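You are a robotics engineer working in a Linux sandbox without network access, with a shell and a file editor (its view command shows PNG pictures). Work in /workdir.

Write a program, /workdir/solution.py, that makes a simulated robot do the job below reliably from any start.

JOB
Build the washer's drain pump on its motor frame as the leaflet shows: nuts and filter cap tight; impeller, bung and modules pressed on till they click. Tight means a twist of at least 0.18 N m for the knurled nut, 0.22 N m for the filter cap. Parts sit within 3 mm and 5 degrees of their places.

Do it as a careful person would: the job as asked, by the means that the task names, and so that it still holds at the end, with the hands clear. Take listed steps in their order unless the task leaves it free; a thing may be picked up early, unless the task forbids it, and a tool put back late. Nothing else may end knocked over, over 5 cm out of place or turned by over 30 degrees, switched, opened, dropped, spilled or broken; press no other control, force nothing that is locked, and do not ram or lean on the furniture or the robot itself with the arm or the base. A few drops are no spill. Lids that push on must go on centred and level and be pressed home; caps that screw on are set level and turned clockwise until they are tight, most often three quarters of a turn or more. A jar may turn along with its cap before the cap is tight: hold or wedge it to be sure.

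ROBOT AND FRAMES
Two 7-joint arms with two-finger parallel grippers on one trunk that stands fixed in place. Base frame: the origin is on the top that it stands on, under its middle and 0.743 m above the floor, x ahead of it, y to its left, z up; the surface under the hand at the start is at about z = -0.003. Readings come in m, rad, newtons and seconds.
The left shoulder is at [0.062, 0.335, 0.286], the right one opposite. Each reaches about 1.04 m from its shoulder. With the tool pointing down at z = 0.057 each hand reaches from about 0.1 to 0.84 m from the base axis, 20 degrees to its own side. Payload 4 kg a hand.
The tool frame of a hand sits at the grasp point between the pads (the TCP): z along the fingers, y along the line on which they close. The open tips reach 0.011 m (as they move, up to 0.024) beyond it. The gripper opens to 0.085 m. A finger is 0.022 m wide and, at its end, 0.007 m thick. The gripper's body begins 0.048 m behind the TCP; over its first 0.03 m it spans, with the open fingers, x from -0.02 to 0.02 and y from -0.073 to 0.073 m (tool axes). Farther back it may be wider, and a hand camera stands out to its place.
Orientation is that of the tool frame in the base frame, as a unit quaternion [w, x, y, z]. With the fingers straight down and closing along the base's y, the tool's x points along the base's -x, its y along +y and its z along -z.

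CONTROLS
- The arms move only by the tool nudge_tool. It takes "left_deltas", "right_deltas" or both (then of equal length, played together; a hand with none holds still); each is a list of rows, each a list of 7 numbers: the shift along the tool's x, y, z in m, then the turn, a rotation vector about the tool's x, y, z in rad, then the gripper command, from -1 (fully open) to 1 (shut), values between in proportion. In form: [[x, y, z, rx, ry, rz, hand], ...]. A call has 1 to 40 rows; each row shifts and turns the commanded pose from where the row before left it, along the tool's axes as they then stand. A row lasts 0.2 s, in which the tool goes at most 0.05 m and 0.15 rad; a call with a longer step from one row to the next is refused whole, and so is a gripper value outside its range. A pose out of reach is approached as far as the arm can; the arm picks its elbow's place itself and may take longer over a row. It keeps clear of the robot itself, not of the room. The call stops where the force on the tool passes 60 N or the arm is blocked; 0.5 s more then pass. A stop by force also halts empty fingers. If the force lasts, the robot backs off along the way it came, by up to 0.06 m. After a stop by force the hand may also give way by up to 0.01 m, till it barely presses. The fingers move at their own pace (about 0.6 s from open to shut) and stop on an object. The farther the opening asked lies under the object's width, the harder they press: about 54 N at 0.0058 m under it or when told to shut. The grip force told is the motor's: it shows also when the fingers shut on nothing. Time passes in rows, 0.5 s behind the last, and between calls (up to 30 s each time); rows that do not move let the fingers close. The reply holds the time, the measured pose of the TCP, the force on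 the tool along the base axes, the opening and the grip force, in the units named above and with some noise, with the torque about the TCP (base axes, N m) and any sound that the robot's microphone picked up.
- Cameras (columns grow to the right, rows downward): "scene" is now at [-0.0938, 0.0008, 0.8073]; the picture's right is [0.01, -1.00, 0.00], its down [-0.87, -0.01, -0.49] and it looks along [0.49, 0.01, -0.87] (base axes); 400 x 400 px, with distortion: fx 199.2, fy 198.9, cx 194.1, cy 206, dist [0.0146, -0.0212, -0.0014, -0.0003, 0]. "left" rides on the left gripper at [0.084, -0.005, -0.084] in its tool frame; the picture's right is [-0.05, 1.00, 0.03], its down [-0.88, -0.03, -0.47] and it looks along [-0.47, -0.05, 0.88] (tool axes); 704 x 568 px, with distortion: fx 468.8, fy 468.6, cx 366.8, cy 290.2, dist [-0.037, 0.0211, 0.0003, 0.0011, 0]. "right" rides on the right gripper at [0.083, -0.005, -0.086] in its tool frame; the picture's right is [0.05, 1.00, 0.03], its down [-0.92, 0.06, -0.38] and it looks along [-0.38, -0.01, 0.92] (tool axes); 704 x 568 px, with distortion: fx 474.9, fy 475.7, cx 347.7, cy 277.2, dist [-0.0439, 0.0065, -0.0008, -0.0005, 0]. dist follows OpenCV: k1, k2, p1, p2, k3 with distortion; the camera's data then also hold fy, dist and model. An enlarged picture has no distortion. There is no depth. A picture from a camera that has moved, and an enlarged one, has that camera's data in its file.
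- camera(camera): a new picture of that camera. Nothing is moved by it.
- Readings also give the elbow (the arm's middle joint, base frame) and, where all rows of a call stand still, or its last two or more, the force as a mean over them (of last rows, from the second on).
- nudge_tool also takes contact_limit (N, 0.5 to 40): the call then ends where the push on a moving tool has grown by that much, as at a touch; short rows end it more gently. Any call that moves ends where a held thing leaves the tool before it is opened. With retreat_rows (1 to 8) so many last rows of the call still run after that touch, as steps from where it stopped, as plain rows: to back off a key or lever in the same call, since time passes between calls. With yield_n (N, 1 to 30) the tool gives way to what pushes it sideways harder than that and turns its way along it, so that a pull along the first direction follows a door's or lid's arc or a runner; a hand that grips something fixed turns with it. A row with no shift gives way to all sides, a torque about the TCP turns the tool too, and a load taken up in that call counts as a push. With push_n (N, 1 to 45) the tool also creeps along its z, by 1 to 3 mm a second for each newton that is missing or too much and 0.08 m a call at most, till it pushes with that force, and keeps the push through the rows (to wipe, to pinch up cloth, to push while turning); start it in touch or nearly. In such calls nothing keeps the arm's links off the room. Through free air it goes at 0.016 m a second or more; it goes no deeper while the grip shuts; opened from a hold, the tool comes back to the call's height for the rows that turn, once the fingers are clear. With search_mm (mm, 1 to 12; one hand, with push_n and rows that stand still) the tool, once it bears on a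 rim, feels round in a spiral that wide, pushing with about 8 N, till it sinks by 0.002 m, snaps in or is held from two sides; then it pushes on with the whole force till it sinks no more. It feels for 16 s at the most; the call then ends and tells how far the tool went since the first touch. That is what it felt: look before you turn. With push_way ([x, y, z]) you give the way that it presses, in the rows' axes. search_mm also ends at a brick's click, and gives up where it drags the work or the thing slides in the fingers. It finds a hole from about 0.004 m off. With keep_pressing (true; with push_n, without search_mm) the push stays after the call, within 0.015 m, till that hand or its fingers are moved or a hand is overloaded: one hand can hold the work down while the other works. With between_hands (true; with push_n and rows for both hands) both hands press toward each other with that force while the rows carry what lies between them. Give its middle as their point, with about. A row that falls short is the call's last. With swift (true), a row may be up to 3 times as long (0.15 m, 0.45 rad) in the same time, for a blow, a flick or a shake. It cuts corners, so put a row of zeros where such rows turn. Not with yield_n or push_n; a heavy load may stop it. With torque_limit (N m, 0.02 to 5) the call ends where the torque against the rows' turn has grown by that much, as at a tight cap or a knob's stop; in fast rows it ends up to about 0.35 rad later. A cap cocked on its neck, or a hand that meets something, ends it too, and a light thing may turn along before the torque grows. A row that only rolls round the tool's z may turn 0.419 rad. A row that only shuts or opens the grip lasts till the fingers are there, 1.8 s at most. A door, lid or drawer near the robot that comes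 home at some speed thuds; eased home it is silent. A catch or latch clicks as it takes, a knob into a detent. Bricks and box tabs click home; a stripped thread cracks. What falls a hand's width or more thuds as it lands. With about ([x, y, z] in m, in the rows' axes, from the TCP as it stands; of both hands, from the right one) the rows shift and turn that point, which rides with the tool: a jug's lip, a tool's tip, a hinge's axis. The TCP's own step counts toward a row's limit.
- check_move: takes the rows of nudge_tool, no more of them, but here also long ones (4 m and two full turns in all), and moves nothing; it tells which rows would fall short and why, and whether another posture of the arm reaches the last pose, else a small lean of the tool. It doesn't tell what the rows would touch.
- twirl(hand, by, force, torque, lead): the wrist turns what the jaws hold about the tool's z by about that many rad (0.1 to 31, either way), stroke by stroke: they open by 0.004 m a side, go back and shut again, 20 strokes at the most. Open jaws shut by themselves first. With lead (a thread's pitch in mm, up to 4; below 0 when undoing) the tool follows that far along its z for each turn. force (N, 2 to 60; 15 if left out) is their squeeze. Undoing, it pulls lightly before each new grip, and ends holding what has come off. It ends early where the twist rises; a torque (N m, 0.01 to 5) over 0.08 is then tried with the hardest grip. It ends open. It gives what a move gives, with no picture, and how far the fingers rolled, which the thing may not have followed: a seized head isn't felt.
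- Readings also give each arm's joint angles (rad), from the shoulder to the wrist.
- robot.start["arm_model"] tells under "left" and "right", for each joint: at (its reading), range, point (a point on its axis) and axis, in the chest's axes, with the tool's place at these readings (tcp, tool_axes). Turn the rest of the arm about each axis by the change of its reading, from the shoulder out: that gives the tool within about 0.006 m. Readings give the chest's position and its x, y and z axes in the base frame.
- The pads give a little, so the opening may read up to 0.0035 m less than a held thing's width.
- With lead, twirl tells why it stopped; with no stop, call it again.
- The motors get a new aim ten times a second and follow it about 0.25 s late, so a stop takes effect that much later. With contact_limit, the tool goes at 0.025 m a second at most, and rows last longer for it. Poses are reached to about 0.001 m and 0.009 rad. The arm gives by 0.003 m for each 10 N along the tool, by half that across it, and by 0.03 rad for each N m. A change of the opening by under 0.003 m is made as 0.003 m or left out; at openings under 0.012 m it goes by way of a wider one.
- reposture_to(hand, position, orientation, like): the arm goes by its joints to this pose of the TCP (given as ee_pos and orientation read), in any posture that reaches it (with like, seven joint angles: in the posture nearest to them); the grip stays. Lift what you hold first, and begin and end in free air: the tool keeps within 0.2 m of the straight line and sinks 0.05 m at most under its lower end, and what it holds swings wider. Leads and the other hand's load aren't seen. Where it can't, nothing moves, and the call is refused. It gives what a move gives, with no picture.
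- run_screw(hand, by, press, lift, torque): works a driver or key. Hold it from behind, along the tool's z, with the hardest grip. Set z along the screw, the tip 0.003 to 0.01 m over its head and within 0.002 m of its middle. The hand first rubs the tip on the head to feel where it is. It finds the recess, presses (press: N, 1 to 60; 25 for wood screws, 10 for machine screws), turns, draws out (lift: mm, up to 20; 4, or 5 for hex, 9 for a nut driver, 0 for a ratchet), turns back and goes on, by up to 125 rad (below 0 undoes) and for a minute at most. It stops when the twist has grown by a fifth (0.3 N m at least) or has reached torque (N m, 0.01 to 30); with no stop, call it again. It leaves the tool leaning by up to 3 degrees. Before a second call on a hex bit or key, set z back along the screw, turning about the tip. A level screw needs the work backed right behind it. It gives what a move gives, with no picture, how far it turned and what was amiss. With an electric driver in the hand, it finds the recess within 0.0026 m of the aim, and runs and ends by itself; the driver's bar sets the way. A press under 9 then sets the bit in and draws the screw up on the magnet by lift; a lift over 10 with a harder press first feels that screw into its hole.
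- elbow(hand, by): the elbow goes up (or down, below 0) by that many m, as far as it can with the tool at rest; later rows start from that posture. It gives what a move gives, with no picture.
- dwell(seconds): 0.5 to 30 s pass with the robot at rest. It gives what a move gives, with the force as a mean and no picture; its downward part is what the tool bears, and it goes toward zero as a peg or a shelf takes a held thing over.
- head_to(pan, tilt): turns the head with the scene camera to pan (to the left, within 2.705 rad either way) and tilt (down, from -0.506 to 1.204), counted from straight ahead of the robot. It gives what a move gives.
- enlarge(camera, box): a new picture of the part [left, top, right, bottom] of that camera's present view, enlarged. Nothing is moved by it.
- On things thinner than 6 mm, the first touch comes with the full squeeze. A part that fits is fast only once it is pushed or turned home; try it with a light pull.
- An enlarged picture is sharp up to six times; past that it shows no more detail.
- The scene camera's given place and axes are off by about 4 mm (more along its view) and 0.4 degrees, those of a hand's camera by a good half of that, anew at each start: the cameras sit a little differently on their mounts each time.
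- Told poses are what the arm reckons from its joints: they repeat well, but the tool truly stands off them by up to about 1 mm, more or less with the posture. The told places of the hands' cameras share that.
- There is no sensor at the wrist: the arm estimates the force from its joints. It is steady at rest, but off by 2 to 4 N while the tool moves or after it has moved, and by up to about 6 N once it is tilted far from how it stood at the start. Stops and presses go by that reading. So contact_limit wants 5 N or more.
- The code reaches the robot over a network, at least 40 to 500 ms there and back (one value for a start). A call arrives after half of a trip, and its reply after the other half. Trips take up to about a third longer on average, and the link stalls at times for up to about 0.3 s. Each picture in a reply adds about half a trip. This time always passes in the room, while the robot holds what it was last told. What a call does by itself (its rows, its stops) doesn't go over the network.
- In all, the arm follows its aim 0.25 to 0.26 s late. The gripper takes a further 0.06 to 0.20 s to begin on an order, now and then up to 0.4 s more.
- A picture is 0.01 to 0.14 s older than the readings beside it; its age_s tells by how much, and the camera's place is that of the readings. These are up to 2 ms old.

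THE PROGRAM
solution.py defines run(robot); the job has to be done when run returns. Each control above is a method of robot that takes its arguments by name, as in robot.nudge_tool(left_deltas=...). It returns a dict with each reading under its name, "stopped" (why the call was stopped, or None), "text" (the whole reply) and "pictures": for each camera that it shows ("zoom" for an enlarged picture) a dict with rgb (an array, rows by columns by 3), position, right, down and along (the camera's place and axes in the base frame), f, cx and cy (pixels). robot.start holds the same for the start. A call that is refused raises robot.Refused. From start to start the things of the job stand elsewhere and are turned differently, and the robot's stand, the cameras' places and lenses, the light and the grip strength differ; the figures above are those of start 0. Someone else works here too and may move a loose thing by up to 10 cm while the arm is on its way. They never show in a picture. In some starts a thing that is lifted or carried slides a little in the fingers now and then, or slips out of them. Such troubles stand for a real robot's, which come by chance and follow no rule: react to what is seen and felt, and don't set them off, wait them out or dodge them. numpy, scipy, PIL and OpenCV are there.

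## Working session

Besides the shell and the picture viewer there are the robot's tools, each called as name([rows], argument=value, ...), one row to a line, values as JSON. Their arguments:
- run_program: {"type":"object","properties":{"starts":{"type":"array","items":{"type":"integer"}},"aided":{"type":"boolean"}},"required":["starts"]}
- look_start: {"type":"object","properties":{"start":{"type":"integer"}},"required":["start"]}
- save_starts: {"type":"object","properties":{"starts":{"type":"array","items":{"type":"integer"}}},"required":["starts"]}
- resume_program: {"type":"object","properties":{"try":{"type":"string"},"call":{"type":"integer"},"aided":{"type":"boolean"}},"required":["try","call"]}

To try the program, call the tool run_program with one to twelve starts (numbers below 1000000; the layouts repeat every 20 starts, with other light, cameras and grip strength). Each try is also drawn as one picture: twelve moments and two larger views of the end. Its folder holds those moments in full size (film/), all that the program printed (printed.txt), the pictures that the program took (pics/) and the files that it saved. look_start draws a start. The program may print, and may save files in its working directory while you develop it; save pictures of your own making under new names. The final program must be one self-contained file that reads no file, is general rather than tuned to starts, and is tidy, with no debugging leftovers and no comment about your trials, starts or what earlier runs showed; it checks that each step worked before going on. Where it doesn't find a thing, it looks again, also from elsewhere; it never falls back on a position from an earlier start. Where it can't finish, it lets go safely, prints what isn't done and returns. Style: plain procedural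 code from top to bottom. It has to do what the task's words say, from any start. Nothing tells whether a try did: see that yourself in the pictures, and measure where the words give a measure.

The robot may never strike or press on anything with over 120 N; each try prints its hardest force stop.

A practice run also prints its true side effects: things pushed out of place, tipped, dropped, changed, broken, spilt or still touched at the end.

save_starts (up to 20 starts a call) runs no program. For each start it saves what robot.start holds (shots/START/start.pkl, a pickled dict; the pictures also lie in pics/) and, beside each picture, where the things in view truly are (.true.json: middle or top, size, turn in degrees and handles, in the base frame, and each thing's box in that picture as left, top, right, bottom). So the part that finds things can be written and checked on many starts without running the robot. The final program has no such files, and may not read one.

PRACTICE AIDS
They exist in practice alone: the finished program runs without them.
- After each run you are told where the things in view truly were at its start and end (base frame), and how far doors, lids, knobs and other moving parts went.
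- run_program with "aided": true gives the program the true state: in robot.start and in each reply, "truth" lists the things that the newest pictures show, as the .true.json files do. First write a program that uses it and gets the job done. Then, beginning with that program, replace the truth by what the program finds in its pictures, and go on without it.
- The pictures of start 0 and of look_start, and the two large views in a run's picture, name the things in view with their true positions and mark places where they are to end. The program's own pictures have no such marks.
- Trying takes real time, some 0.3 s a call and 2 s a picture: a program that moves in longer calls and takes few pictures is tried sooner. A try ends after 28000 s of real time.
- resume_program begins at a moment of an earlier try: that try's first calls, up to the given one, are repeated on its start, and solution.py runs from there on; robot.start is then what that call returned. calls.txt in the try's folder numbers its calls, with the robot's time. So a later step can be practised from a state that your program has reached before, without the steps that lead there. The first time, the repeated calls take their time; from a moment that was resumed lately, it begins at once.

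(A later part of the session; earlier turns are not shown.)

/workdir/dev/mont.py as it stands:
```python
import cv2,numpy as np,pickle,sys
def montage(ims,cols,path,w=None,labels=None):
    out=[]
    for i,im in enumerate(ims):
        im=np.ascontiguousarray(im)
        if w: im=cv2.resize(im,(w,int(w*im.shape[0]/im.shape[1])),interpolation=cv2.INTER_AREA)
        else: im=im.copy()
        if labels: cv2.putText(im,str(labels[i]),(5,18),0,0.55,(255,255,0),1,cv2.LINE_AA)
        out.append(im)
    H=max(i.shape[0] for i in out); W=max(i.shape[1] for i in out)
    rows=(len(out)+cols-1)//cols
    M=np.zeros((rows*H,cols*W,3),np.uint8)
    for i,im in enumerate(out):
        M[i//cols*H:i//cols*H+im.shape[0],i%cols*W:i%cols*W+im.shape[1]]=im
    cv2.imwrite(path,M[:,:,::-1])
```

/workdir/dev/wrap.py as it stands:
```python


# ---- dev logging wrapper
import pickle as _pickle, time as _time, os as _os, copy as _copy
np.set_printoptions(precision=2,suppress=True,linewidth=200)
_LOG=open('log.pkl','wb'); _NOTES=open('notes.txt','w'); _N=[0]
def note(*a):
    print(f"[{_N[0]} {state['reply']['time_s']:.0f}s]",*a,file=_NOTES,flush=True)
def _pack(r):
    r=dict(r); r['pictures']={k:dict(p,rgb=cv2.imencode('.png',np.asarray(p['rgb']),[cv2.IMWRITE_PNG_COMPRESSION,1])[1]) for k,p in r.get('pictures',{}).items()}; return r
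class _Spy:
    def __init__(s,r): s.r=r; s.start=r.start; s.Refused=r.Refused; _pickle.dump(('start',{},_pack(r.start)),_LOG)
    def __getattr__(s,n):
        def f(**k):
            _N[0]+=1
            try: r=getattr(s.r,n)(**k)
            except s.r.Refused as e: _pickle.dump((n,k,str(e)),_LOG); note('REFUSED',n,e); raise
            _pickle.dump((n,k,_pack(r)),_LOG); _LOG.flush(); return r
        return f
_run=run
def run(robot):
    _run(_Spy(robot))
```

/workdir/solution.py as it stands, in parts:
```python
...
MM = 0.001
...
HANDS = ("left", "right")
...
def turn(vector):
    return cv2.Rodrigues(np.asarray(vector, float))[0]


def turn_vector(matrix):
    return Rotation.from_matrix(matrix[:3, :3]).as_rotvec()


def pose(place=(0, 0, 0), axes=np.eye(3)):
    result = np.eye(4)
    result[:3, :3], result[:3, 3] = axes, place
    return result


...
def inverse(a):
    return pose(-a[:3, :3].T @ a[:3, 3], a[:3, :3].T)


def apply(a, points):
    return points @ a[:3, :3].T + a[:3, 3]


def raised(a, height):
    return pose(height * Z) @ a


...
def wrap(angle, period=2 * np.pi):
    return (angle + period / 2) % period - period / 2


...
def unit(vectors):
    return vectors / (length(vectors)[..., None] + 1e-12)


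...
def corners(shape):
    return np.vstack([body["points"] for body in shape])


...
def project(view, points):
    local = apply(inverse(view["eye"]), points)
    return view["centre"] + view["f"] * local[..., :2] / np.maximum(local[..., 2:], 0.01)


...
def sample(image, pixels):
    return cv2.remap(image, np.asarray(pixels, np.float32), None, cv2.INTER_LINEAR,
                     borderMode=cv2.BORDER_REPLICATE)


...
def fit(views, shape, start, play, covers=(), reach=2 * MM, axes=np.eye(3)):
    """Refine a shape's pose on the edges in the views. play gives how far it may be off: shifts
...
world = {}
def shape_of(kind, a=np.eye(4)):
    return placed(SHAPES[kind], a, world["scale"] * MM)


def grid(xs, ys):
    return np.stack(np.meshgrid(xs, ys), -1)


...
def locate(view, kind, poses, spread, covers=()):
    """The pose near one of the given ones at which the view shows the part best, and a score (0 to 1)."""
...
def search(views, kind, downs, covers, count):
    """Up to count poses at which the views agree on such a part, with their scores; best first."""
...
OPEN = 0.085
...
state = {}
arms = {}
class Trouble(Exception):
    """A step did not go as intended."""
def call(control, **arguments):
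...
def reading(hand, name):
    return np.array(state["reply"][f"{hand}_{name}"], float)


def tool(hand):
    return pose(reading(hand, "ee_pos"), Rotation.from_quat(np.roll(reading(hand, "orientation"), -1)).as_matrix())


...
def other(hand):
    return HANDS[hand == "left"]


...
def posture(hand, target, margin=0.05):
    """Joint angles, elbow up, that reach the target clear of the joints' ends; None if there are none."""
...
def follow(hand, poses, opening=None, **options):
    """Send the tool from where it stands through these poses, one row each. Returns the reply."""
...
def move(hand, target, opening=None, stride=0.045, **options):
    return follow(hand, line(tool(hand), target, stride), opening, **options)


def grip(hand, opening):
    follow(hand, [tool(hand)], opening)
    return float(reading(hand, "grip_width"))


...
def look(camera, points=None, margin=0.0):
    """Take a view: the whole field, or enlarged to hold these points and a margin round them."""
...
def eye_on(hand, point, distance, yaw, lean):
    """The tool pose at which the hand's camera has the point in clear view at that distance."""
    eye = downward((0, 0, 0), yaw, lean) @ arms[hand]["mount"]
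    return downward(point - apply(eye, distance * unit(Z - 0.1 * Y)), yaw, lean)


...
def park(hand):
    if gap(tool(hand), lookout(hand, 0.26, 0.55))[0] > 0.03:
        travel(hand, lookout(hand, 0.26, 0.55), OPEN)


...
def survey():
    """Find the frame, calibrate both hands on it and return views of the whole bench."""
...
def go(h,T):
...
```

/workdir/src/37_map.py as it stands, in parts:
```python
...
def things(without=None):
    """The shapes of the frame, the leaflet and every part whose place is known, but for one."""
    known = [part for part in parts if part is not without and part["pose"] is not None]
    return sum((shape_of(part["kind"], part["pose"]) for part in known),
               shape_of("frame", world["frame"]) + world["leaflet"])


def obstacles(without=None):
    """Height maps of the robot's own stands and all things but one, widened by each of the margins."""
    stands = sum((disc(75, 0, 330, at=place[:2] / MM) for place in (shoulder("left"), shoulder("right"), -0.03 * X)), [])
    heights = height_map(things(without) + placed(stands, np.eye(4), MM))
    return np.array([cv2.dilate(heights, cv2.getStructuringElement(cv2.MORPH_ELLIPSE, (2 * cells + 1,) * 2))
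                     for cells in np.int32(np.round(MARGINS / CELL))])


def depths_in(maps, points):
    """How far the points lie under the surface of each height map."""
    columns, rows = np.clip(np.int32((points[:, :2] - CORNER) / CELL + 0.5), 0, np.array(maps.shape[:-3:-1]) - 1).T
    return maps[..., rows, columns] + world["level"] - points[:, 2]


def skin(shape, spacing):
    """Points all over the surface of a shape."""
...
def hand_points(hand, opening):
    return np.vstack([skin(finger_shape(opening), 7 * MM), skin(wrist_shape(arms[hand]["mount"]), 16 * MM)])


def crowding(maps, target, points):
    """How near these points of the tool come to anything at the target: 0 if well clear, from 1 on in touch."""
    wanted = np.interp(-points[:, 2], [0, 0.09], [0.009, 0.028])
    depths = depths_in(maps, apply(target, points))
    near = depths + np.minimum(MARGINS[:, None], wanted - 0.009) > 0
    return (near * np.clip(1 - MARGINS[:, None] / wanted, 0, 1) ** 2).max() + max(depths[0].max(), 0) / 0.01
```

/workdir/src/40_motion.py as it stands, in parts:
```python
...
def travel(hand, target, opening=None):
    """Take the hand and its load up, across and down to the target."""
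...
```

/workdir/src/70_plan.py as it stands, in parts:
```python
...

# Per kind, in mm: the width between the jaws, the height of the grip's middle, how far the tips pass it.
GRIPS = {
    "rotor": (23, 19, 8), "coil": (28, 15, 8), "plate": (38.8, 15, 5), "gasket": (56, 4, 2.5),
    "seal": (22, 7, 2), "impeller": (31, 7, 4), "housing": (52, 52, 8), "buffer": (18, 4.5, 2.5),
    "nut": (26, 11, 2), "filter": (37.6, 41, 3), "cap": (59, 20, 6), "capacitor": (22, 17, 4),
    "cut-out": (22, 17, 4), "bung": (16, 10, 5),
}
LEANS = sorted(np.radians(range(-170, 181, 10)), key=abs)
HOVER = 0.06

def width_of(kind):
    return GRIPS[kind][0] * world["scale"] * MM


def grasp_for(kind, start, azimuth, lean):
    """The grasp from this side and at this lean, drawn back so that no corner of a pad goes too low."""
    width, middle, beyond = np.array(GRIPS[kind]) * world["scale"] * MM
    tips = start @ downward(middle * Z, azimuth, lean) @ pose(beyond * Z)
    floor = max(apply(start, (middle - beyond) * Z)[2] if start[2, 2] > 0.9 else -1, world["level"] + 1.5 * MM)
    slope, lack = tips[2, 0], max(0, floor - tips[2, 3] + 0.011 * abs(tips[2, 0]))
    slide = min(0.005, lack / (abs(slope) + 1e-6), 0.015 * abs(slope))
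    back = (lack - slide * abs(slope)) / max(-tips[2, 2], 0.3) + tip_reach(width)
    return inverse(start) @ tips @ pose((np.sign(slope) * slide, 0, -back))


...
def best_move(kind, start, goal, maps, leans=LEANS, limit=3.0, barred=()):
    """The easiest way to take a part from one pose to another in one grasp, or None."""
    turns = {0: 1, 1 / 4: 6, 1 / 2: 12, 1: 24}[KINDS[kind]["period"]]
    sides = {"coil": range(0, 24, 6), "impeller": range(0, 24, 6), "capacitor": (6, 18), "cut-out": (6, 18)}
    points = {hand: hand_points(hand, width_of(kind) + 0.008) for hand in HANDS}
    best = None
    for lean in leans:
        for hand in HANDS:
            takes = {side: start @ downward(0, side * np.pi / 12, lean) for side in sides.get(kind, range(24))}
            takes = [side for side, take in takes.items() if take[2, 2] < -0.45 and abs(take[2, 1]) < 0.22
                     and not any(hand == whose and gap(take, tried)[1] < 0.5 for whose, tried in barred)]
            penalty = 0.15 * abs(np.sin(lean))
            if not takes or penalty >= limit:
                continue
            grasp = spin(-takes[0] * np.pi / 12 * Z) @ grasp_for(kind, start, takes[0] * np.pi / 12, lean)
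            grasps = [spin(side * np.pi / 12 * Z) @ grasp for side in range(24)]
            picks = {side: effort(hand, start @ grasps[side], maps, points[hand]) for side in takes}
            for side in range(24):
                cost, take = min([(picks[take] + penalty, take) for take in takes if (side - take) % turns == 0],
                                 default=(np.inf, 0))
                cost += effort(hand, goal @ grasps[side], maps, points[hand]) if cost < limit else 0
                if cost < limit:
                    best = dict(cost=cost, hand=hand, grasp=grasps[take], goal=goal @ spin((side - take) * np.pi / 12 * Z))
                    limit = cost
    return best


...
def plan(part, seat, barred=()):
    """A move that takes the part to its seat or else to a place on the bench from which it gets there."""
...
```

```bash
cd /workdir && python - <<'E'
s=open('src/70_plan.py').read()
a=s.index('# Per kind, in mm'); b=s.index('LEANS =')
s=s[:a]+'''# Per kind, in mm: the width between the jaws, the height of the grip's middle, how far the tips
# pass it, and the height under which they must not go.
GRIPS = {
    "rotor": (23, 19, 8, 3), "coil": (28, 15, 8, 2), "plate": (38.8, 15, 5, 10), "gasket": (56, 4, 2.5, 1.5),
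    "seal": (22, 7, 2, 5), "impeller": (31, 7, 4, 2), "housing": (52, 52, 8, 44), "buffer": (18, 4.5, 2.5, 2),
    "nut": (26, 11, 2, 3), "filter": (37.6, 41, 3, 38), "cap": (59, 20, 6, 5), "capacitor": (22, 17, 4, 2),
    "cut-out": (22, 17, 4, 2), "bung": (16, 12, 5, 2),
}
'''+s[b:]
s=s.replace('width, middle, beyond = np','width, middle, beyond, lowest = np').replace('(middle - beyond) * Z)[2] if','lowest * Z)[2] if')
s=s.replace('penalty = 0.15 * abs(np.sin(lean))','penalty = 0.1 * abs(lean) + 0.5 * lean ** 2 if start[2, 2] > 0.9 else 0.0')
open('src/70_plan.py','w').write(s)
s=open('src/37_map.py').read()
s=s.replace('[0.009, 0.028]','[0.007, 0.026]').replace('wanted - 0.009','wanted - 0.007')
open('src/37_map.py','w').write(s)
E
cat > src/80_work.py <<'E'
# ---------------------------------------------------------------- taking and fitting a part

def sight(hand, part, spread=0.008):
    """Look at a part from where the hand is and refine its pose. Returns whether it is there."""
    kind, expected = part["kind"], part["pose"]
    view = look(hand, corners(shape_of(kind, expected)), spread + 0.006)
    where, score = locate(view, kind, [expected], spread, things(part))
    note("sight", kind, hand, "score %.2f" % score, (where[:3, 3] - expected[:3, 3]) / MM, np.degrees(turn_vector(where @ inverse(expected))))
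    if score > 0.35:
        part["pose"] = where
    return score > 0.35


def slot_contrast(hand, part, where):
    """How much darker the place of a module's slot is than the rest of its end, were the module in this pose."""
    end = apply(where, np.zeros(3))
    facing = np.arctan2(-where[1, 2], -where[0, 2])
    maps, covers = obstacles(), things(part)
    options = [(hand, eye_on(hand, end, distance, facing + aside, lean)) for aside in (0, 0.4, -0.4, 0.7, -0.7)
               for lean in (-0.3, 0) for distance in (0.2, 0.3) for hand in (hand, other(hand))]
    for hand, option in options:
        ray = np.linspace(end, apply(option, arms[hand]["mount"][:3, 3]), 100)[5:]
        if (posture(hand, option) is not None and crowding(maps, option, hand_points(hand, OPEN)) < 0.05
                and depths_in(maps[0], ray).max() < 0):
            park(other(hand))
            travel(hand, option, OPEN)
            before = part["pose"]
            if not sight(hand, part):
                raise Trouble("moved")
            where = part["pose"] @ inverse(before) @ where
            view = look(hand, corners(shape_of(part["kind"], where)), 0.006)
            light = [sample(view["tones"][..., 0], project(view, apply(where, world["scale"] * MM * np.dstack([grid(xs, ys), np.zeros((len(ys), len(xs)))])))).mean()
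                     for xs, ys in ((np.linspace(-3.5, 3.5, 8), (-1, 0, 1)), ((-8, -7, 7, 8), (-1, 0, 1)))]
            note("slot", light[1] - light[0])
            return light[1] - light[0]
    return None


def find_slot(part):
    hand = HANDS[int(part["pose"][1, 3] < 0)]
    flip = pose(26 * MM * world["scale"] * Z, turn(np.pi * unit(part["pose"][2, :3] * [1, 1, 0])))
    contrasts = [slot_contrast(hand, part, part["pose"] @ way) for way in (np.eye(4), flip)]
    contrasts = [0.1 if c is None else c for c in contrasts]
    if contrasts[1] > contrasts[0]:
        part["pose"] = part["pose"] @ flip


def take(part, hand, grasp):
    kind = part["kind"]
    park(other(hand))
    travel(hand, raised(part["pose"] @ grasp, HOVER), width_of(kind) + 0.008)
    if not sight(hand, part):
        raise Trouble(f"the {kind} is not where it was")
    target = part["pose"] @ grasp
    move(hand, raised(target, HOVER - 0.005))
    reply = move(hand, target, stride=0.005, contact_limit=8)
    note("at grasp", reply["stopped"], (inverse(target) @ tool(hand))[:3, 3] / MM)
    if reply["stopped"]:
        move(hand, raised(target, HOVER))
        raise Trouble(f"the fingers met something on the way to the {kind}")
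    width = grip(hand, width_of(kind) - 0.0025 if kind == "gasket" else width_of(kind) - 0.007)
    note("gripped", width / MM, width_of(kind) / MM, reading(hand, "grip_force"), reading(hand, "wrist_force"))
    held = inverse(tool(hand)) @ part["pose"]
    part["pose"] = None
    arms[hand]["load"] = apply(held, skin(shape_of(kind), 0.008))
    held = in_hand(hand, kind, held)
    reply = move(hand, raised(tool(hand), 0.03), stride=0.015)
    note("lifted", reply["stopped"], reading(hand, "grip_width") / MM)
    return held


def in_hand(hand, kind, held):
    view = look(hand, corners(shape_of(kind, tool(hand) @ held)), 0.008)
    out = []
    for play in ([2 * MM, 2 * MM, 0.1 * MM, 0.003, 0.003, 0.05], [2 * MM, 2 * MM, 2 * MM, 0.03, 0.1, 0.05]):
        where, support = fit([view], shape_of(kind), view["tool"] @ held, play, things(), 2 * MM, view["tool"][:3, :3])
        new = inverse(view["tool"]) @ where
        note("in hand %.2f" % support, (new[:3, 3] - held[:3, 3]) / MM, np.degrees(turn_vector(new @ inverse(held))))
        out.append(new)
    return out[0]


def frame_seen(hand, covers):
    view = look(hand)
    where, support = fit([view], shape_of("frame"), world["frame"], [MM, MM, 0.3 * MM, 0.001, 0.001, 0.005], covers, 2 * MM)
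    note("frame %.2f" % support, (where[:3, 3] - world["frame"][:3, 3]) / MM, np.degrees(turn_vector(where @ inverse(world["frame"]))))
    return where if support > 0.4 else world["frame"]


def fit_part(part, hand, held, goal, entry):
    kind = part["kind"]
    travel(hand, raised(goal @ inverse(held), entry + 0.012))
    move(hand, raised(goal @ inverse(held), entry + 0.008))
    held = in_hand(hand, kind, held)
    covers = sum((shape_of(p["kind"], p["pose"]) for p in parts if p["pose"] is not None), shape_of(kind, tool(hand) @ held))
    target = frame_seen(hand, covers) @ inverse(world["frame"]) @ goal @ inverse(held)
    move(hand, raised(target, entry + 0.004))

    def tell(what, reply):
        note(what, "off", (tool(hand)[:3, 3] - target[:3, 3]) / MM, "F", reading(hand, "wrist_force"), "w", reading(hand, "grip_width") / MM, extra(reply))

    tell("lowered", move(hand, raised(target, 0 if kind in ("seal", "gasket") else -0.003), stride=0.003, contact_limit=8))
    way = (-tool(hand)[2, :3]).tolist()
    if kind in ("impeller", "bung", "capacitor", "cut-out"):
        tell("pressed", follow(hand, [tool(hand)] * 12, push_n=45, push_way=way))
    elif kind in ("nut", "cap"):
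        for _ in range(3):
            reply = call("twirl", hand=hand, by=20, force=30, torque=0.35, lead=1.0 if kind == "nut" else 3.0)
            tell("twirl", reply)
            if reply["stopped"]:
                break
    elif tool(hand)[2, 3] - target[2, 3] > 0.0015:
        tell("searched", follow(hand, [tool(hand)] * 5, push_n=12, push_way=way, search_mm=3))
    part["pose"] = tool(hand) @ held
    grip(hand, width_of(kind) + 0.008)
    arms[hand]["load"] = np.zeros((0, 3))
    move(hand, raised(tool(hand), max(0.05, entry + 0.01)), stride=0.02)
    sight(hand, part, 0.003)
    part["pose"] = goal
    part["fitted"] = True


STEPS = [("rotor", 0, 0, 24, 42), ("coil", 29.7, 0, 24, 54), ("coil", -29.7, 0, 24, 54), ("plate", 0, 0, 56, 101.5),
         ("gasket", 0, 0, 64, 77), ("seal", 0, 0, 73, 88), ("impeller", 0, 0, 79, 88), ("housing", 0, 0, 72, 101.5),
         ("buffer", 66, 0, 78, 101.5), ("buffer", -66, 0, 78, 101.5), ("nut", 66, 0, 87, 101.5), ("nut", -66, 0, 87, 101.5),
         ("filter", 0, 0, 98, 134), ("cap", 0, 0, 120, 145), ("capacitor", 40, -55, 20, 30), ("cut-out", -40, -55, 20, 30),
         ("bung", 0, -45, 91.4, 101.5)]


def do_step(kind, x, y, z, entry):
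    part = next(part for part in parts if part["kind"] == kind and not part.get("fitted"))
    seat = world["frame"] @ pose(np.array([x, y, z]) * MM * world["scale"])
    if kind in ("capacitor", "cut-out"):
        find_slot(part)
    for _ in range(3):
        step = plan(part, seat)
        hand = step["hand"]
        note("== plan", kind, hand, "%.2f" % step["cost"], "lean %.0f" % np.degrees(np.arcsin((part["pose"] @ step["grasp"])[2, 0])), step.get("halfway"))
        held = take(part, hand, step["grasp"])
        if not step.get("halfway"):
            return fit_part(part, hand, held, step["goal"], (entry - z) * MM * world["scale"])
        target = step["goal"] @ inverse(held)
        travel(hand, raised(target, 0.015))
        move(hand, raised(target, -0.004), stride=0.003, contact_limit=6)
        grip(hand, width_of(kind) + 0.008)
        arms[hand]["load"] = np.zeros((0, 3))
        part["pose"] = raised(step["goal"], -2 * MM)
        move(hand, raised(tool(hand), HOVER), stride=0.02)


def run(robot):
    wake(robot)
    if not resumed():
        parts[:] = [dict(kind=step[0], pose=None) for step in STEPS]
        survey()
    for step in STEPS[sum(bool(part.get("fitted")) for part in parts):]:
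        checkpoint()
        do_step(*step)
E
python - <<'E'
s=open('/workdir/dev/wrap.py').read()
s=s.replace('def _pack','''_STD=('time_s','left_','right_','chest','head','left j','right j')
def extra(r): return [l for l in r['text'].split('\\n') if not l.startswith(_STD)]
def checkpoint():
    k=sum(bool(p.get('fitted')) for p in parts)
    _pickle.dump((world,arms,parts,{n:state[n] for n in ('cameras','chest')},_N[0]),open(f'ck{k:02d}.pkl','wb')); note('CHECKPOINT',k)
    if k>=_STOP: raise _Done()
class _Done(BaseException): pass
_RESUME=None; _STOP=99
def resumed(): return bool(_RESUME)
_wake=wake
def wake(robot):
    if not _RESUME: return _wake(robot)
    w,a,p,st,_N[0]=_pickle.load(open(_RESUME,'rb')); world.update(w); arms.update(a); parts[:]=p; state.update(st,robot=robot,reply=robot.start)
    if 'time_s' not in robot.start: call('dwell',seconds=0.5)
def _pack''')
s=s.replace("    _run(_Spy(robot))","    try: _run(_Spy(robot))\n    except _Done: pass")
open('/workdir/dev/wrap.py','w').write(s)
E
cat > mk <<'E'
#!/bin/bash
# mk [stop] [resume checkpoint]
cd /workdir; cat src/*.py dev/wrap.py > solution.py
[ -n "$1" ] && echo "_STOP=$1" >> solution.py
[ -n "$2" ] && echo "_RESUME='/workdir/runs/$2'" >> solution.py
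python -m py_compile solution.py
E
chmod +x mk; ./mk; python dev/t8.py 20 29
```

```text
20 roto:l0.00 coil:r0.19/-10 coil:r0.01 plat:r0.03 gask:l0.00 seal:r0.22/-30 impe:r0.00 hous:l0.00 buff:l0.00 buff:l0.06/10 nut:r0.00 nut:r0.02 filt:r0.04/-10 cap:r0.00 capa:l0.40/40 cut-:l0.40/40 bung:r0.07/10 15s
29 roto:r0.00 coil:l0.26/-30 coil:r0.00 plat:l0.01/7 gask:r0.03 seal:r0.00 impe:r0.87/-40 hous:r0.00 buff:r0.00 buff:r0.00 nut:r0.00 nut:l0.00 filt:l0.00 cap:r0.04 capa:r0.38/-50 cut-:r1.98/-50 bung:l0.24/10 15s
```

run_program(starts=[0])

```text
start 0: the program crashed; ended at 1032 s after 443 calls; force stops 0; side effects: none; picture: runs/013_start0/film.png
truly, at the start (base frame, m): magnet rotor middle [0.548, 0.143, 0.029], turned -99.0 degrees; copper coil middle [0.515, -0.181, 0.011], turned 139.0 degrees; copper coil middle [0.634, -0.453, 0.011], turned 159.0 degrees; bearing plate middle [0.255, 0.31, 0.008], turned -103.0 degrees; shaft seal middle [0.437, -0.479, 0.003], turned -131.0 degrees; housing gasket middle [0.351, 0.165, 0.001]; pump housing middle [0.342, -0.029, 0.028], turned -139.0 degrees; rubber buffer middle [0.442, 0.163, 0.002], turned 29.0 degrees; lint filter middle [0.35, -0.299, 0.019], turned 68.0 degrees; impeller middle [0.353, -0.165, 0.004], turned 74.0 degrees; knurled nut middle [0.204, 0.179, 0.005], turned -17.0 degrees; knurled nut middle [0.548, -0.154, 0.005], turned 23.0 degrees; filter cap middle [0.433, -0.202, 0.018], turned -67.0 degrees; drain bung middle [0.376, 0.076, 0.006], turned 44.0 degrees; cut-out module middle [0.434, -0.27, 0.005], turned -12.0 degrees; capacitor module middle [0.352, -0.216, 0.005], turned 132.0 degrees
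truly, at the end (base frame, m): magnet rotor middle [0.484, -0.043, 0.052], turned -115.0 degrees; copper coil middle [0.484, -0.013, 0.035], turned -179.0 degrees; bearing plate middle [0.485, -0.043, 0.063], turned -89.0 degrees; housing gasket middle [0.352, 0.168, 0.001]; pump housing middle [0.485, -0.044, 0.099], turned -89.0 degrees; rubber buffer middle [0.483, 0.022, 0.079], turned 45.0 degrees; lint filter middle [0.484, -0.045, 0.119], turned 98.0 degrees; impeller middle [0.484, -0.043, 0.081], turned 1.0 degrees; knurled nut middle [0.484, 0.022, 0.09], turned -174.0 degrees; knurled nut middle [0.485, -0.108, 0.09], turned -34.0 degrees; filter cap middle [0.485, -0.044, 0.138], turned -47.0 degrees; drain bung middle [0.376, 0.076, 0.006], turned 44.0 degrees; cut-out module middle [0.434, -0.27, 0.005], turned -12.0 degrees; capacitor module middle [0.352, -0.216, 0.005], turned 132.0 degrees; leaflet middle [0.703, -0.04, 0.133], turned -89.0 degrees; drain hose pack middle [0.357, 0.5, 0.026], turned -87.0 degrees
Traceback (most recent call last):
  File "solution.py", line 1332, in run
    try: _run(_Spy(robot))
         ~~~~^^^^^^^^^^^^^
  File "solution.py", line 1296, in run
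    do_step(*step)
    ~~~~~~~^^^^^^^
  File "solution.py", line 1272, in do_step
    find_slot(part)
    ~~~~~~~~~^^^^^^
  File "solution.py", line 1180, in find_slot
    contrasts = [slot_contrast(hand, part, part["pose"] @ way) for way in (np.eye(4), flip)]
                 ~~~~~~~~~~~~~^^^^^^^^^^^^^^^^^^^^^^^^^^^^^^^^
  File "solution.py", line 1158, in slot_contrast
    for lean in (-0.3, 0) for distance in (0.2, 0.3) for hand in (hand, other(hand))]
                                                                  ^^^^
UnboundLocalError: cannot access local variable 'hand' where it is not associated with a value
```

```bash
cd /workdir; grep -v "found\|CHECK" runs/013_start0/notes.txt | cut -c1-260
```

```text
[82 108s] right [484.09 -42.66  -2.66] 0.989401497656366
[116 160s] left [484.73 -43.59  -3.03] 0.9879321664946875
[116 160s] == plan rotor left 0.00 lean 0 None
[120 196s] sight rotor left score 0.93 [-0.22  0.42  0.13] [-0.03 -0.07 -0.5 ]
[122 201s] at grasp None [0.03 0.33 0.48]
[123 203s] gripped 22.3 22.722439829377812 52.3 [-1.3  1.7 -1.7]
[124 203s] in hand 0.93 [ 0.1   0.09 -0.03] [ 0.14  0.07 -0.22]
[124 203s] in hand 0.94 [ 0.53 -0.02 -0.48] [ 0.3   0.21 -0.23]
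[125 204s] lifted None 22.3
[131 210s] in hand 0.95 [ 0.03 -0.03  0.01] [0.04 0.01 0.17]
[131 210s] in hand 0.95 [ 0.   -0.04  0.06] [0.05 0.04 0.88]
[132 210s] frame 0.75 [ 0.7  -0.34  0.24] [-0.1  -0.01 -0.02]
[134 214s] lowered off [-0.11  0.44 -0.01] F [-1.3  2.7  5. ] w 22.3 []
[137 217s] sight rotor left score 0.72 [-0.1  -0.66  0.07] [ 0.02 -0.04 -1.38]
[137 217s] == plan coil right 0.13 lean -20 None
[145 232s] sight coil right score 0.97 [-0.54  0.02  0.3 ] [-0.19  0.04 -0.31]
[147 237s] at grasp None [-0.07 -0.1   0.3 ]
[148 238s] gripped 26.4 27.66210066185125 41.5 [ 0.7 -0.1  1. ]
[149 238s] in hand 0.97 [-0.4  -0.17 -0.04] [ 0.03 -0.21 -0.04]
[149 238s] in hand 0.97 [-0.36 -0.28 -0.12] [ 0.38 -0.34  0.16]
[150 240s] lifted None 26.4
[156 247s] in hand 0.93 [ 0.03 -0.01 -0.02] [ 0.01 -0.04 -0.03]
[156 247s] in hand 0.93 [ 0.05 -0.03 -0.06] [ 0.05 -0.07  0.  ]
[157 247s] frame 0.87 [-0.83  0.89  0.4 ] [-0.08 -0.02 -0.05]
[159 252s] lowered off [0.31 0.39 0.12] F [-0.8 -0.9  8. ] w 26.7 []
[162 255s] sight coil right score 0.77 [ 0.26 -0.26  0.08] [-0.15 -0.03 -0.17]
[162 255s] == plan coil right 0.04 lean 10 None
[167 260s] sight coil right score 0.95 [ 0.2  -0.86  0.37] [-0.07  0.05 -0.34]
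[169 264s] at grasp None [-0.17  0.6   0.41]
[170 265s] gripped 26.4 27.66210066185125 41.4 [ 0.9 -1.3 -0.2]
[171 265s] in hand 0.94 [ 0.56  0.6  -0.1 ] [ 0.02 -0.34 -0.15]
[171 265s] in hand 0.94 [ 0.67  0.59 -0.33] [ 0.05 -0.51 -0.16]
[172 267s] lifted None 26.4
[178 273s] in hand 0.98 [ 0.04  0.02 -0.1 ] [ 0.01 -0.1  -0.07]
[178 273s] in hand 0.98 [ 0.15  0.02 -0.3 ] [ 0.01 -0.19 -0.07]
[179 273s] frame 0.83 [-0.54  0.81  0.77] [-0.01  0.02 -0.06]
[181 278s] lowered off [0.22 1.   0.02] F [ 0.8 -1.6  0.7] w 26.7 ["stopped in row 13 (right hand): the force on the tool changed by as much as was asked; the commanded pose now lies on the row's line, as far along as the tool got"]
[184 281s] sight coil right score 0.97 [-0.02 -0.18  0.13] [-0.   -0.09 -0.2 ]
[184 281s] == plan plate right 0.03 lean 0 None
[189 287s] sight plate right score 0.84 [-1.15  0.92 -0.12] [-0.43 -0.37  0.04]
[191 292s] at grasp None [-0.23 -0.48  0.79]
[192 294s] gripped 38.4 38.33176805999387 52.1 [ 0.9 -1.2  0.2]
[193 294s] in hand 0.91 [ 0.28 -0.65 -0.1 ] [0.07 0.04 0.01]
[193 294s] in hand 0.91 [ 0.28 -0.64 -0.12] [0.09 0.04 0.01]
[194 295s] lifted None 38.4
[200 302s] in hand 0.89 [ 0.1  -0.01 -0.15] [ 0.22 -0.07  0.08]
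[200 302s] in hand 0.88 [ 0.11 -0.   -0.16] [ 0.35 -0.18  0.06]
[201 302s] frame 0.72 [-0.37  1.14  0.54] [ 0.06 -0.01 -0.01]
[203 308s] lowered off [-0.45  0.49  0.52] F [-1.3 -1.9  6.4] w 38.4 []
[206 312s] sight plate right score 0.90 [ 0.01 -0.36  0.02] [-0.21 -0.32 -0.09]
[206 312s] == plan gasket left 0.00 lean -0 None
[213 324s] sight gasket left score 0.99 [-0.21  0.31  0.08] [ 0.03  0.09 -0.25]
[215 329s] at grasp None [ 0.26 -0.04  0.01]
[216 330s] gripped 53.3 55.3242013237025 0.1 [-1.1  1.4 -2.6]
[217 330s] in hand 0.97 [-0.31 -0.4  -0.09] [ 0.07 -0.36  0.91]
[217 330s] in hand 0.97 [-0.42 -0.38  0.05] [ 0.12 -0.6   0.64]
[218 332s] lifted None 53.3
[224 338s] in hand 0.12 [ 0.19 -1.35 -0.  ] [-0.   -0.01 -0.34]
[224 338s] in hand 0.12 [-1.13 -1.23  1.07] [ 0.83 -1.75  0.16]
[225 338s] frame 0.75 [0.47 0.02 0.41] [-0.12  0.03 -0.02]
[227 341s] lowered off [ 0.12 -0.15  0.25] F [-0.5  1.5 -1.1] w 53.3 []
[230 344s] sight gasket left score 0.00 [0. 0. 0.] [0. 0. 0.]
[230 344s] == plan seal right 0.13 lean -20 None
[237 357s] sight seal right score 0.96 [-0.56  0.31  0.58] [-0.1  -0.02  0.19]
[239 362s] at grasp None [-0.21 -0.39  0.25]
[240 363s] gripped 19.2 21.734507662883125 27.9 [ 0.5 -0.3  2.3]
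[241 363s] in hand 0.66 [ 0.38 -0.16 -0.  ] [ 0.    0.   -0.22]
[241 363s] in hand 0.65 [0.35 0.02 0.03] [0.01 0.07 0.13]
[242 365s] lifted None 19.2
[248 372s] in hand 0.61 [0.3  0.75 0.  ] [-0.    0.01  0.38]
[248 372s] in hand 0.64 [ 0.08 -0.34  0.53] [ 0.25  2.64 -0.43]
[249 372s] frame 0.67 [-0.8   0.14 -0.89] [-0.13 -0.03 -0.06]
[251 376s] lowered off [0.2  0.32 9.52] F [ 1.6 -0.4 -0.4] w 20.799999999999997 ["stopped in row 7 (right hand): the force on the tool changed by as much as was asked; the commanded pose now lies on the row's line, as far along as the tool got"]
[252 393s] searched off [1.4  1.42 1.42] F [ 0.2 -2.2  8.1] w 20.799999999999997 ['the right tool went since the first touch: [0.0001, 0.0004, -0.0066]']
[255 396s] sight seal right score 0.98 [-1.   -0.12 -0.06] [ 0.05 -0.02 -0.88]
[255 396s] == plan impeller right 0.00 lean 0 None
[259 400s] sight impeller right score 0.95 [-0.68 -0.54  0.11] [ 0.06 -0.02 -0.41]
[261 404s] at grasp None [ 0.23 -0.22  0.2 ]
[262 406s] gripped 30.4 30.625897161335313 52.0 [-0.1 -0.5  0.5]
[263 406s] in hand 0.81 [ 0.24  0.03 -0.03] [ 0.03  0.03 -0.27]
[263 406s] in hand 0.90 [ 1.35 -0.06 -1.43] [ 0.22  1.38 -0.34]
[264 408s] lifted None 30.4
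[270 414s] in hand 0.82 [-0.01 -0.02 -0.03] [ 0.01  0.05 -0.17]
[270 414s] in hand 0.89 [ 1.   -0.11 -1.3 ] [0.43 1.2  0.22]
[271 414s] frame 0.75 [-0.64  1.09  0.41] [ 0.02 -0.07 -0.04]
[273 418s] lowered off [-0.12 -0.19  3.47] F [ 1.8 -1.6  0.4] w 30.4 ["stopped in row 6 (right hand): the force on the tool changed by as much as was asked; the commanded pose now lies on the row's line, as far along as the tool got"]
[274 421s] pressed off [ 2.38  1.11 -5.23] F [-7.9 -8.2 45.2] w 30.4 ['heard: snap']
[277 424s] sight impeller right score 0.56 [-5.31 -1.3   0.11] [-0.    0.01 -0.5 ]
[277 424s] == plan housing left 0.00 lean 0 None
[285 439s] sight housing left score 0.62 [ 0.54 -0.39  0.22] [-0.01  0.06  0.12]
[287 443s] at grasp None [-1.06  0.03  0.78]
[288 444s] gripped 49.599999999999994 51.37247265772375 41.8 [-0.4  0.   0.3]
[289 444s] in hand 0.63 [-0.25 -0.27 -0.19] [-0.22 -0.46 -0.05]
[289 444s] in hand 0.62 [-0.21 -0.3  -0.35] [-0.24 -0.62 -0.06]
[290 446s] lifted None 49.599999999999994
[296 452s] in hand 0.75 [-0.12 -0.09 -0.07] [ 0.07 -0.21  0.04]
[296 452s] in hand 0.74 [-0.1  -0.1  -0.17] [ 0.04 -0.37  0.04]
[297 452s] frame 0.75 [ 0.39 -0.14 -0.05] [0.01 0.01 0.01]
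[299 457s] lowered off [ 0.04 -0.15  0.01] F [-0.4  2.6  3. ] w 49.599999999999994 []
[302 460s] sight housing left score 0.73 [ 0.11 -0.69 -0.42] [-0.12  0.1   0.02]
[302 460s] == plan buffer left 0.06 lean 10 None
[306 466s] sight buffer left score 0.98 [-0.55 -0.17  0.34] [0.   0.01 0.43]
[308 470s] at grasp None [-0.74  0.25  0.46]
[309 471s] gripped 14.9 17.782778996904376 30.1 [-0.5  1.3  1. ]
[310 471s] in hand 0.70 [-0.58 -0.56 -0.  ] [ 0.   -0.01  0.1 ]
[310 471s] in hand 0.66 [-0.39 -0.54 -0.27] [ 0.47 -0.07  0.18]
[311 472s] lifted None 14.9
[317 478s] in hand 0.68 [-0.01 -0.23 -0.  ] [ 0.   -0.01  0.12]
[317 478s] in hand 0.67 [-0.11 -0.02  0.06] [ 0.26 -0.2   0.09]
[318 478s] frame 0.91 [ 0.35 -0.14  0.6 ] [ 0.05 -0.05  0.  ]
[320 482s] lowered off [ 0.96 -0.7  22.59] F [ 0.3  1.9 -2.8] w 14.9 ["stopped in row 6 (left hand): the force on the tool changed by as much as was asked; the commanded pose now lies on the row's line, as far along as the tool got"]
[321 488s] searched off [-0.74  1.   -0.51] F [-0.8  1.6  3. ] w 17.0 ['the left tool went since the first touch: [-0.0015, 0.002, -0.0232]', 'stopped in row 5 (left hand): it sank and bears again, or is held from two sides; the commanded pose is now the measu
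[324 490s] sight buffer left score 0.96 [-0.34 -0.66  0.28] [-0.01  0.01  0.17]
[324 490s] == plan buffer right 0.00 lean -0 None
[332 508s] sight buffer right score 0.98 [-1.38  0.91  0.41] [-0.03  0.03 -1.35]
[334 513s] at grasp None [ 0.22  0.27 -0.02]
[335 514s] gripped 14.9 17.782778996904376 30.8 [1.2 0.2 2.7]
[336 514s] in hand 0.71 [ 0.14 -0.29 -0.  ] [ 0.   -0.01 -0.21]
[336 514s] in hand 0.70 [ 0.03 -0.2   0.09] [-0.07 -0.21 -0.05]
[337 516s] lifted None 14.9
[343 521s] in hand 0.77 [-0.04 -0.11 -0.  ] [ 0.   -0.01 -0.09]
[343 521s] in hand 0.77 [-0.28  0.01  0.24] [-0.17 -0.59  0.05]
[344 521s] frame 0.59 [-0.5   1.16  1.17] [ 0.01  0.   -0.02]
[346 525s] lowered off [-0.57  0.3  20.68] F [ 1.3 -1.5  1.3] w 14.9 ["stopped in row 5 (right hand): the force on the tool changed by as much as was asked; the commanded pose now lies on the row's line, as far along as the tool got"]
[347 533s] searched off [-1.87 -0.7  -0.92] F [1.6 0.  1.7] w 17.0 ['the right tool went since the first touch: [-0.0014, -0.001, 0.0001]', 'stopped in row 5 (right hand): it sank and bears again, or is held from two sides; the commanded pose is now the measur
[350 535s] sight buffer right score 0.93 [0.95 0.03 0.25] [ 0.01  0.03 -1.53]
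[350 535s] == plan nut right 0.00 lean 0 None
[355 542s] sight nut right score 0.91 [0.14 0.51 0.21] [0.03 0.05 0.76]
[357 546s] at grasp None [0.05 0.   0.8 ]
[358 548s] gripped 25.7 25.686236328861874 52.5 [ 2.7 -0.6  1.1]
[359 548s] in hand 0.91 [-0.34 -0.19 -0.01] [-0.01 -0.08 -0.19]
[359 548s] in hand 0.90 [-0.82 -0.2   0.41] [ 0.21 -1.01  0.1 ]
[360 550s] lifted None 25.7
[366 556s] in hand 0.91 [-0.05  0.05 -0.01] [-0.02 -0.06  0.41]
[366 556s] in hand 0.90 [-0.87  0.19  0.76] [-0.31 -1.47  0.57]
[367 556s] frame 0.68 [-0.1   0.99  0.51] [ 0.11 -0.07 -0.  ]
[369 560s] lowered off [-0.55  0.48  5.47] F [0.1 0.1 2.2] w 25.7 ["stopped in row 8 (right hand): the force on the tool changed by as much as was asked; the commanded pose now lies on the row's line, as far along as the tool got"]
[370 626s] twirl off [-0.65  0.18  2.07] F [ 1.1 -0.8  0.8] w 38.1 ['fingers rolled: 16.581', 'strokes: 6']
[371 686s] twirl off [-1.15  0.38 -0.13] F [ 1.  -1.   0.7] w 37.5 ['fingers rolled: 12.566', 'strokes: 5']
[372 725s] twirl off [-0.95 -0.02 -1.03] F [ 1.6 -0.4  1.9] w 37.5 ['fingers rolled: 4.817', 'strokes: 4', 'stopped: the twist at the wrist rose to the torque asked for']
[375 727s] sight nut right score 0.96 [-0.23  0.1   0.53] [0.04 0.05 0.78]
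[375 727s] == plan nut right 0.00 lean -0 None
[379 734s] sight nut right score 0.94 [-1.25  0.58  0.43] [-0.06  0.01 -1.32]
[381 738s] at grasp None [ 0.2  -0.38 -0.26]
[382 739s] gripped 25.7 25.686236328861874 53.1 [ 0.8 -0.2  2.1]
[383 739s] in hand 0.90 [-0.05 -0.37 -0.02] [-0.02 -0.08  0.66]
[383 739s] in hand 0.91 [-0.28 -0.38  0.16] [-0.01 -0.72  0.99]
[384 741s] lifted None 25.7
[390 747s] in hand 0.95 [0.09 0.02 0.  ] [-0.01 -0.05  0.17]
[390 747s] in hand 0.94 [-0.36  0.05  0.44] [-0.18 -0.74  0.53]
[391 747s] frame 0.60 [-0.23  1.25  1.4 ] [0.03 0.05 0.01]
[393 751s] lowered off [-0.48  0.01  4.64] F [ 0.1 -0.8  3.5] w 25.1 ["stopped in row 8 (right hand): the force on the tool changed by as much as was asked; the commanded pose now lies on the row's line, as far along as the tool got"]
[394 815s] twirl off [-0.88 -0.39  2.84] F [ 1.4 -0.1  0.7] w 37.5 ['fingers rolled: 16.057', 'strokes: 6']
[395 875s] twirl off [-0.58 -0.19  0.24] F [ 0.2 -0.6  1.6] w 37.5 ['fingers rolled: 12.566', 'strokes: 5']
[396 914s] twirl off [-0.48 -0.29  0.04] F [ 0.3 -0.6  1.2] w 37.5 ['fingers rolled: 5.149', 'strokes: 4', 'stopped: the twist at the wrist rose to the torque asked for']
[399 916s] sight nut right score 0.98 [ 0.17 -1.05 -0.28] [-0.03 -0.04 -2.19]
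[399 916s] == plan filter right 0.04 lean -10 None
[403 921s] sight filter right score 0.94 [-0.99  0.14  0.11] [0.05 0.5  1.18]
[405 926s] at grasp None [ 0.81 -0.3  -0.34]
[406 927s] gripped 37.199999999999996 37.14624946020025 51.6 [ 0.8 -0.4  0.3]
[407 927s] in hand 0.87 [-0.1  -0.31  0.01] [ 0.01 -0.11  0.45]
[407 927s] in hand 0.87 [-0.12 -0.32  0.02] [ 0.07 -0.15  0.67]
[408 928s] lifted None 36.9
[414 935s] in hand 0.89 [ 0.05 -0.01 -0.04] [ 0.02  0.01 -0.15]
[414 935s] in hand 0.90 [ 0.11 -0.04 -0.11] [0.1  0.02 0.08]
[415 935s] frame 0.72 [-0.53  1.04  0.83] [0.04 0.06 0.01]
[417 940s] lowered off [ 0.55 -0.05  2.35] F [0.4 0.1 1.6] w 36.9 ["stopped in row 15 (right hand): the force on the tool changed by as much as was asked; the commanded pose now lies on the row's line, as far along as the tool got"]
[418 947s] searched off [-2.05 -1.95  2.65] F [1.8 1.5 0.8] w 36.9 ['the right tool went since the first touch: [-0.0023, -0.0019, 0.0003]', 'stopped in row 5 (right hand): it sank and bears again, or is held from two sides; the commanded pose is now the measu
[421 949s] sight filter right score 0.94 [0.74 0.01 0.12] [0.   0.07 0.51]
[421 949s] == plan cap right 0.00 lean 0 None
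[425 954s] sight cap right score 0.78 [0.32 0.05 0.58] [-0.13  0.01 -3.07]
[427 958s] at grasp None [-0.09 -0.39 -0.7 ]
[428 960s] gripped 58.0 58.287997823186565 52.2 [1.2 0.3 2.2]
[429 960s] in hand 0.68 [-0.09 -0.56 -0.23] [ 0.25 -0.05 -5.11]
[429 960s] in hand 0.65 [ 0.26 -0.61 -0.53] [ 0.34  0.22 -3.17]
[430 961s] lifted None 58.0
[436 967s] in hand 0.68 [ 0.15  0.   -0.09] [0.04 0.1  0.17]
[436 967s] in hand 0.70 [ 0.35 -0.05 -0.27] [ 0.1   0.31 -0.57]
[437 967s] frame 0.74 [-0.44  1.3   0.6 ] [-0.04  0.04 -0.03]
[439 971s] lowered off [ 0.35 -1.02  8.56] F [ 2.2  1.3 -0.6] w 58.0 ["stopped in row 8 (right hand): the force on the tool changed by as much as was asked; the commanded pose now lies on the row's line, as far along as the tool got"]
[440 1030s] twirl off [ 0.55 -1.32  2.66] F [0.6 0.2 0.9] w 72.5 ['fingers rolled: 11.537', 'strokes: 6', 'stopped: the twist at the wrist rose to the torque asked for']
[443 1032s] sight cap right score 0.59 [-0.14  0.31 -1.07] [-0.06 -0.12  2.43]
```

View /workdir/runs/013_start0/film.png

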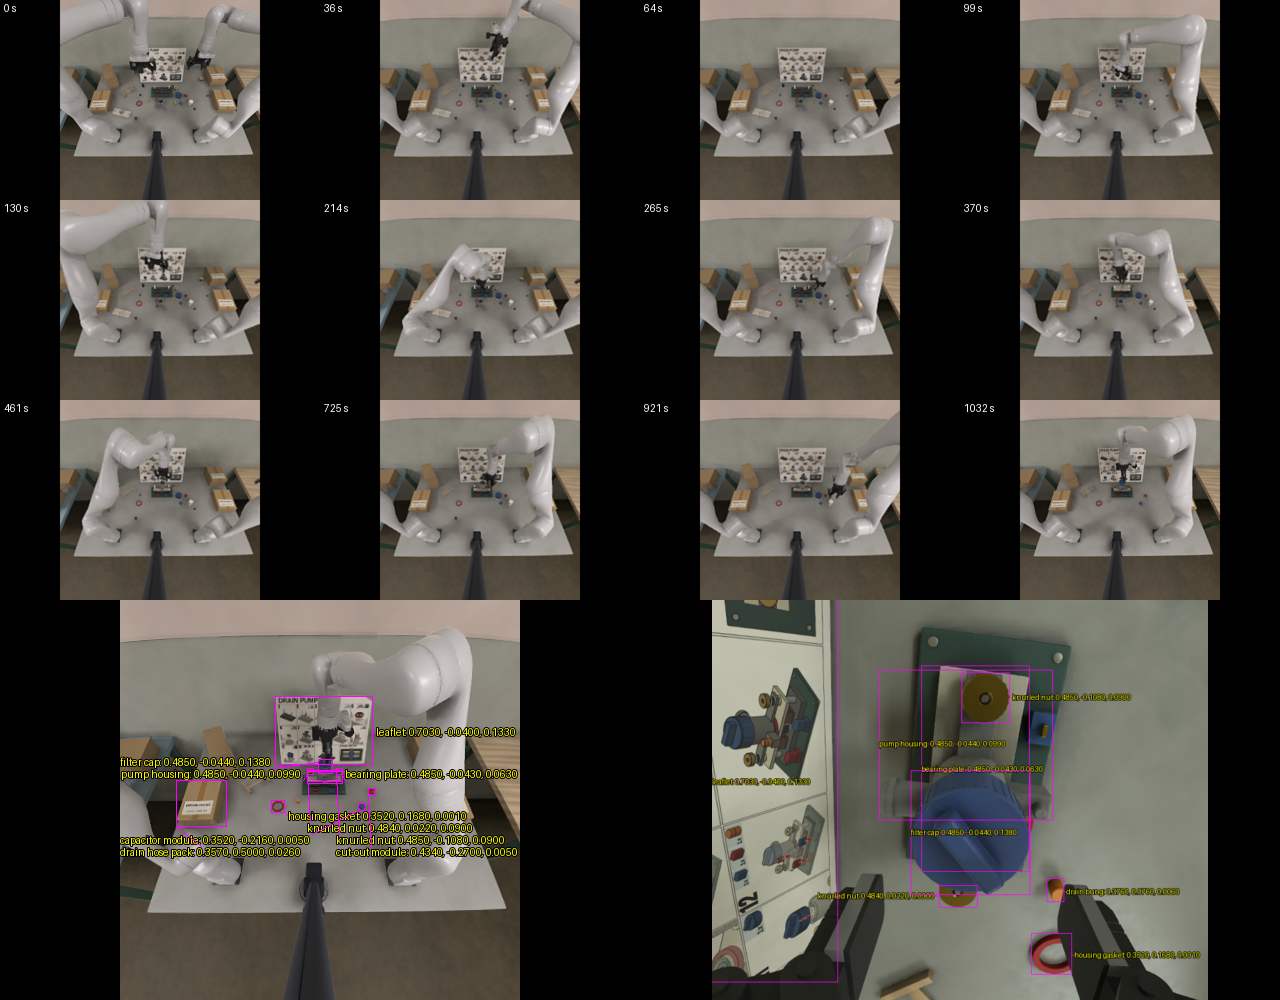

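```bash
cd /workdir && cat > dev/show.py <<'E'
import sys; sys.path.insert(0,'/workdir/dev')
from mont import montage
import cv2,glob,numpy as np
run=sys.argv[1]; w=int(sys.argv[2]); ns=sys.argv[3:]
ims=[]
for n in ns:
    r=run
    if ':' in n: r,n=n.split(':'); r=run.split('_')[0]+'_start'+r if '_' not in r else r
    f=glob.glob(f'/workdir/runs/{r}/pics/{int(n):03d}_*.png')[0]
    ims.append(np.uint8((cv2.imread(f)[:,:,::-1]/255.)**0.75*255))
montage(ims,min(len(ims),1600//w),'/workdir/tmp/a.png',w,ns)
E
python dev/show.py 013_start0 320 213 217 224 241 248 255 263 270 277 310 317 324 375 421 443; sed -n '368,373p' runs/013_start0/calls.txt | cut -c1-300
```

```text
368 558.1 s nudge_tool
369 560.4 s nudge_tool
370 625.5 s twirl
371 685.7 s twirl
372 725.0 s twirl
373 726.1 s nudge_toolTraceback (most recent call last):
  File "/workdir/dev/show.py", line 9, in <module>
    f=glob.glob(f'/workdir/runs/{r}/pics/{int(n):03d}_*.png')[0]
      ~~~~~~~~~~~~~~~~~~~~~~~~~~~~~~~~~~~~~~~~~~~~~~~~~~~~~~~^^^
IndexError: list index out of range
```

```bash
cd /workdir && ls runs/013_start0/pics | grep png | tr '\n' ' '; cat > dev/show.py <<'E'
import sys; sys.path.insert(0,'/workdir/dev')
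from mont import montage
import cv2,glob,numpy as np,pickle,functools,re
@functools.cache
def log(run):
    f=open(f'/workdir/runs/{run}/log.pkl','rb'); out=[]
    while True:
        try: out.append(pickle.load(f))
        except Exception: return out
run=sys.argv[1]; w=int(sys.argv[2]); ns=sys.argv[3:]
ims=[]
for n in ns:
    r=run
    if ':' in n: r,n=n.split(':'); r=run.split('_')[0]+'_start'+r if '_' not in r else r
    m=re.search(r"^_RESUME='(.*)'",open(f'/workdir/runs/{r}/solution.py').read(),re.M)
    off=pickle.load(open(m[1],'rb'))[-1] if m else 0
    p=list(log(r)[int(n)-off][2]['pictures'].values())[0]
    ims.append(np.uint8((cv2.imdecode(p['rgb'],1)/255.)**0.75*255))
montage(ims,min(len(ims),1600//w),'/workdir/tmp/a.png',w,ns)
E
python dev/show.py 013_start0 320 213 217 224 241 248 255 263 270 277 310 317 324 375 421 443
```

```text
000_left.png 000_right.png 000_scene.png 008_zoom.png 013_zoom.png 018_zoom.png 023_zoom.png 027_zoom.png 032_zoom.png 037_zoom.png 042_zoom.png 046_zoom.png 051_zoom.png 056_zoom.png 060_zoom.png 067_zoom.png 073_zoom.png 079_zoom.png 085_zoom.png 091_zoom.png 109_zoom.png 115_zoom.png 121_zoom.png 126_zoom.png 132_zoom.png 144_zoom.png 149_zoom.png 156_zoom.png 157_zoom.png 163_zoom.png 172_zoom.png 177_zoom.png 184_zoom.png 185_zoom.png 191_zoom.png 196_zoom.png 201_zoom.png 208_zoom.png 209_zoom.png 215_zoom.png 220_zoom.png 224_zoom.png 232_zoom.png 233_zoom.png 239_zoom.png 246_zoom.png 251_zoom.png 258_zoom.png 259_zoom.png 264_zoom.png 272_zoom.png 276_zoom.png 284_zoom.png 285_zoom.png 292_zoom.png 296_zoom.png 300_zoom.png 308_zoom.png 309_zoom.png 315_zoom.png 324_zoom.png 328_zoom.png 335_zoom.png 336_zoom.png 341_zoom.png 346_zoom.png 350_zoom.png 357_zoom.png 358_zoom.png 365_zoom.png 373_zoom.png 378_zoom.png 385_zoom.png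 386_zoom.png 392_zoom.png 398_zoom.png 402_zoom.png 409_zoom.png 410_zoom.png 421_zoom.png 425_zoom.png 429_zoom.png 436_zoom.png 437_zoom.png 447_zoom.png 452_zoom.png 456_zoom.png 463_zoom.png 464_zoom.png 470_zoom.png 474_zoom.png 478_zoom.png 485_zoom.png 486_zoom.png 494_zoom.png 
```

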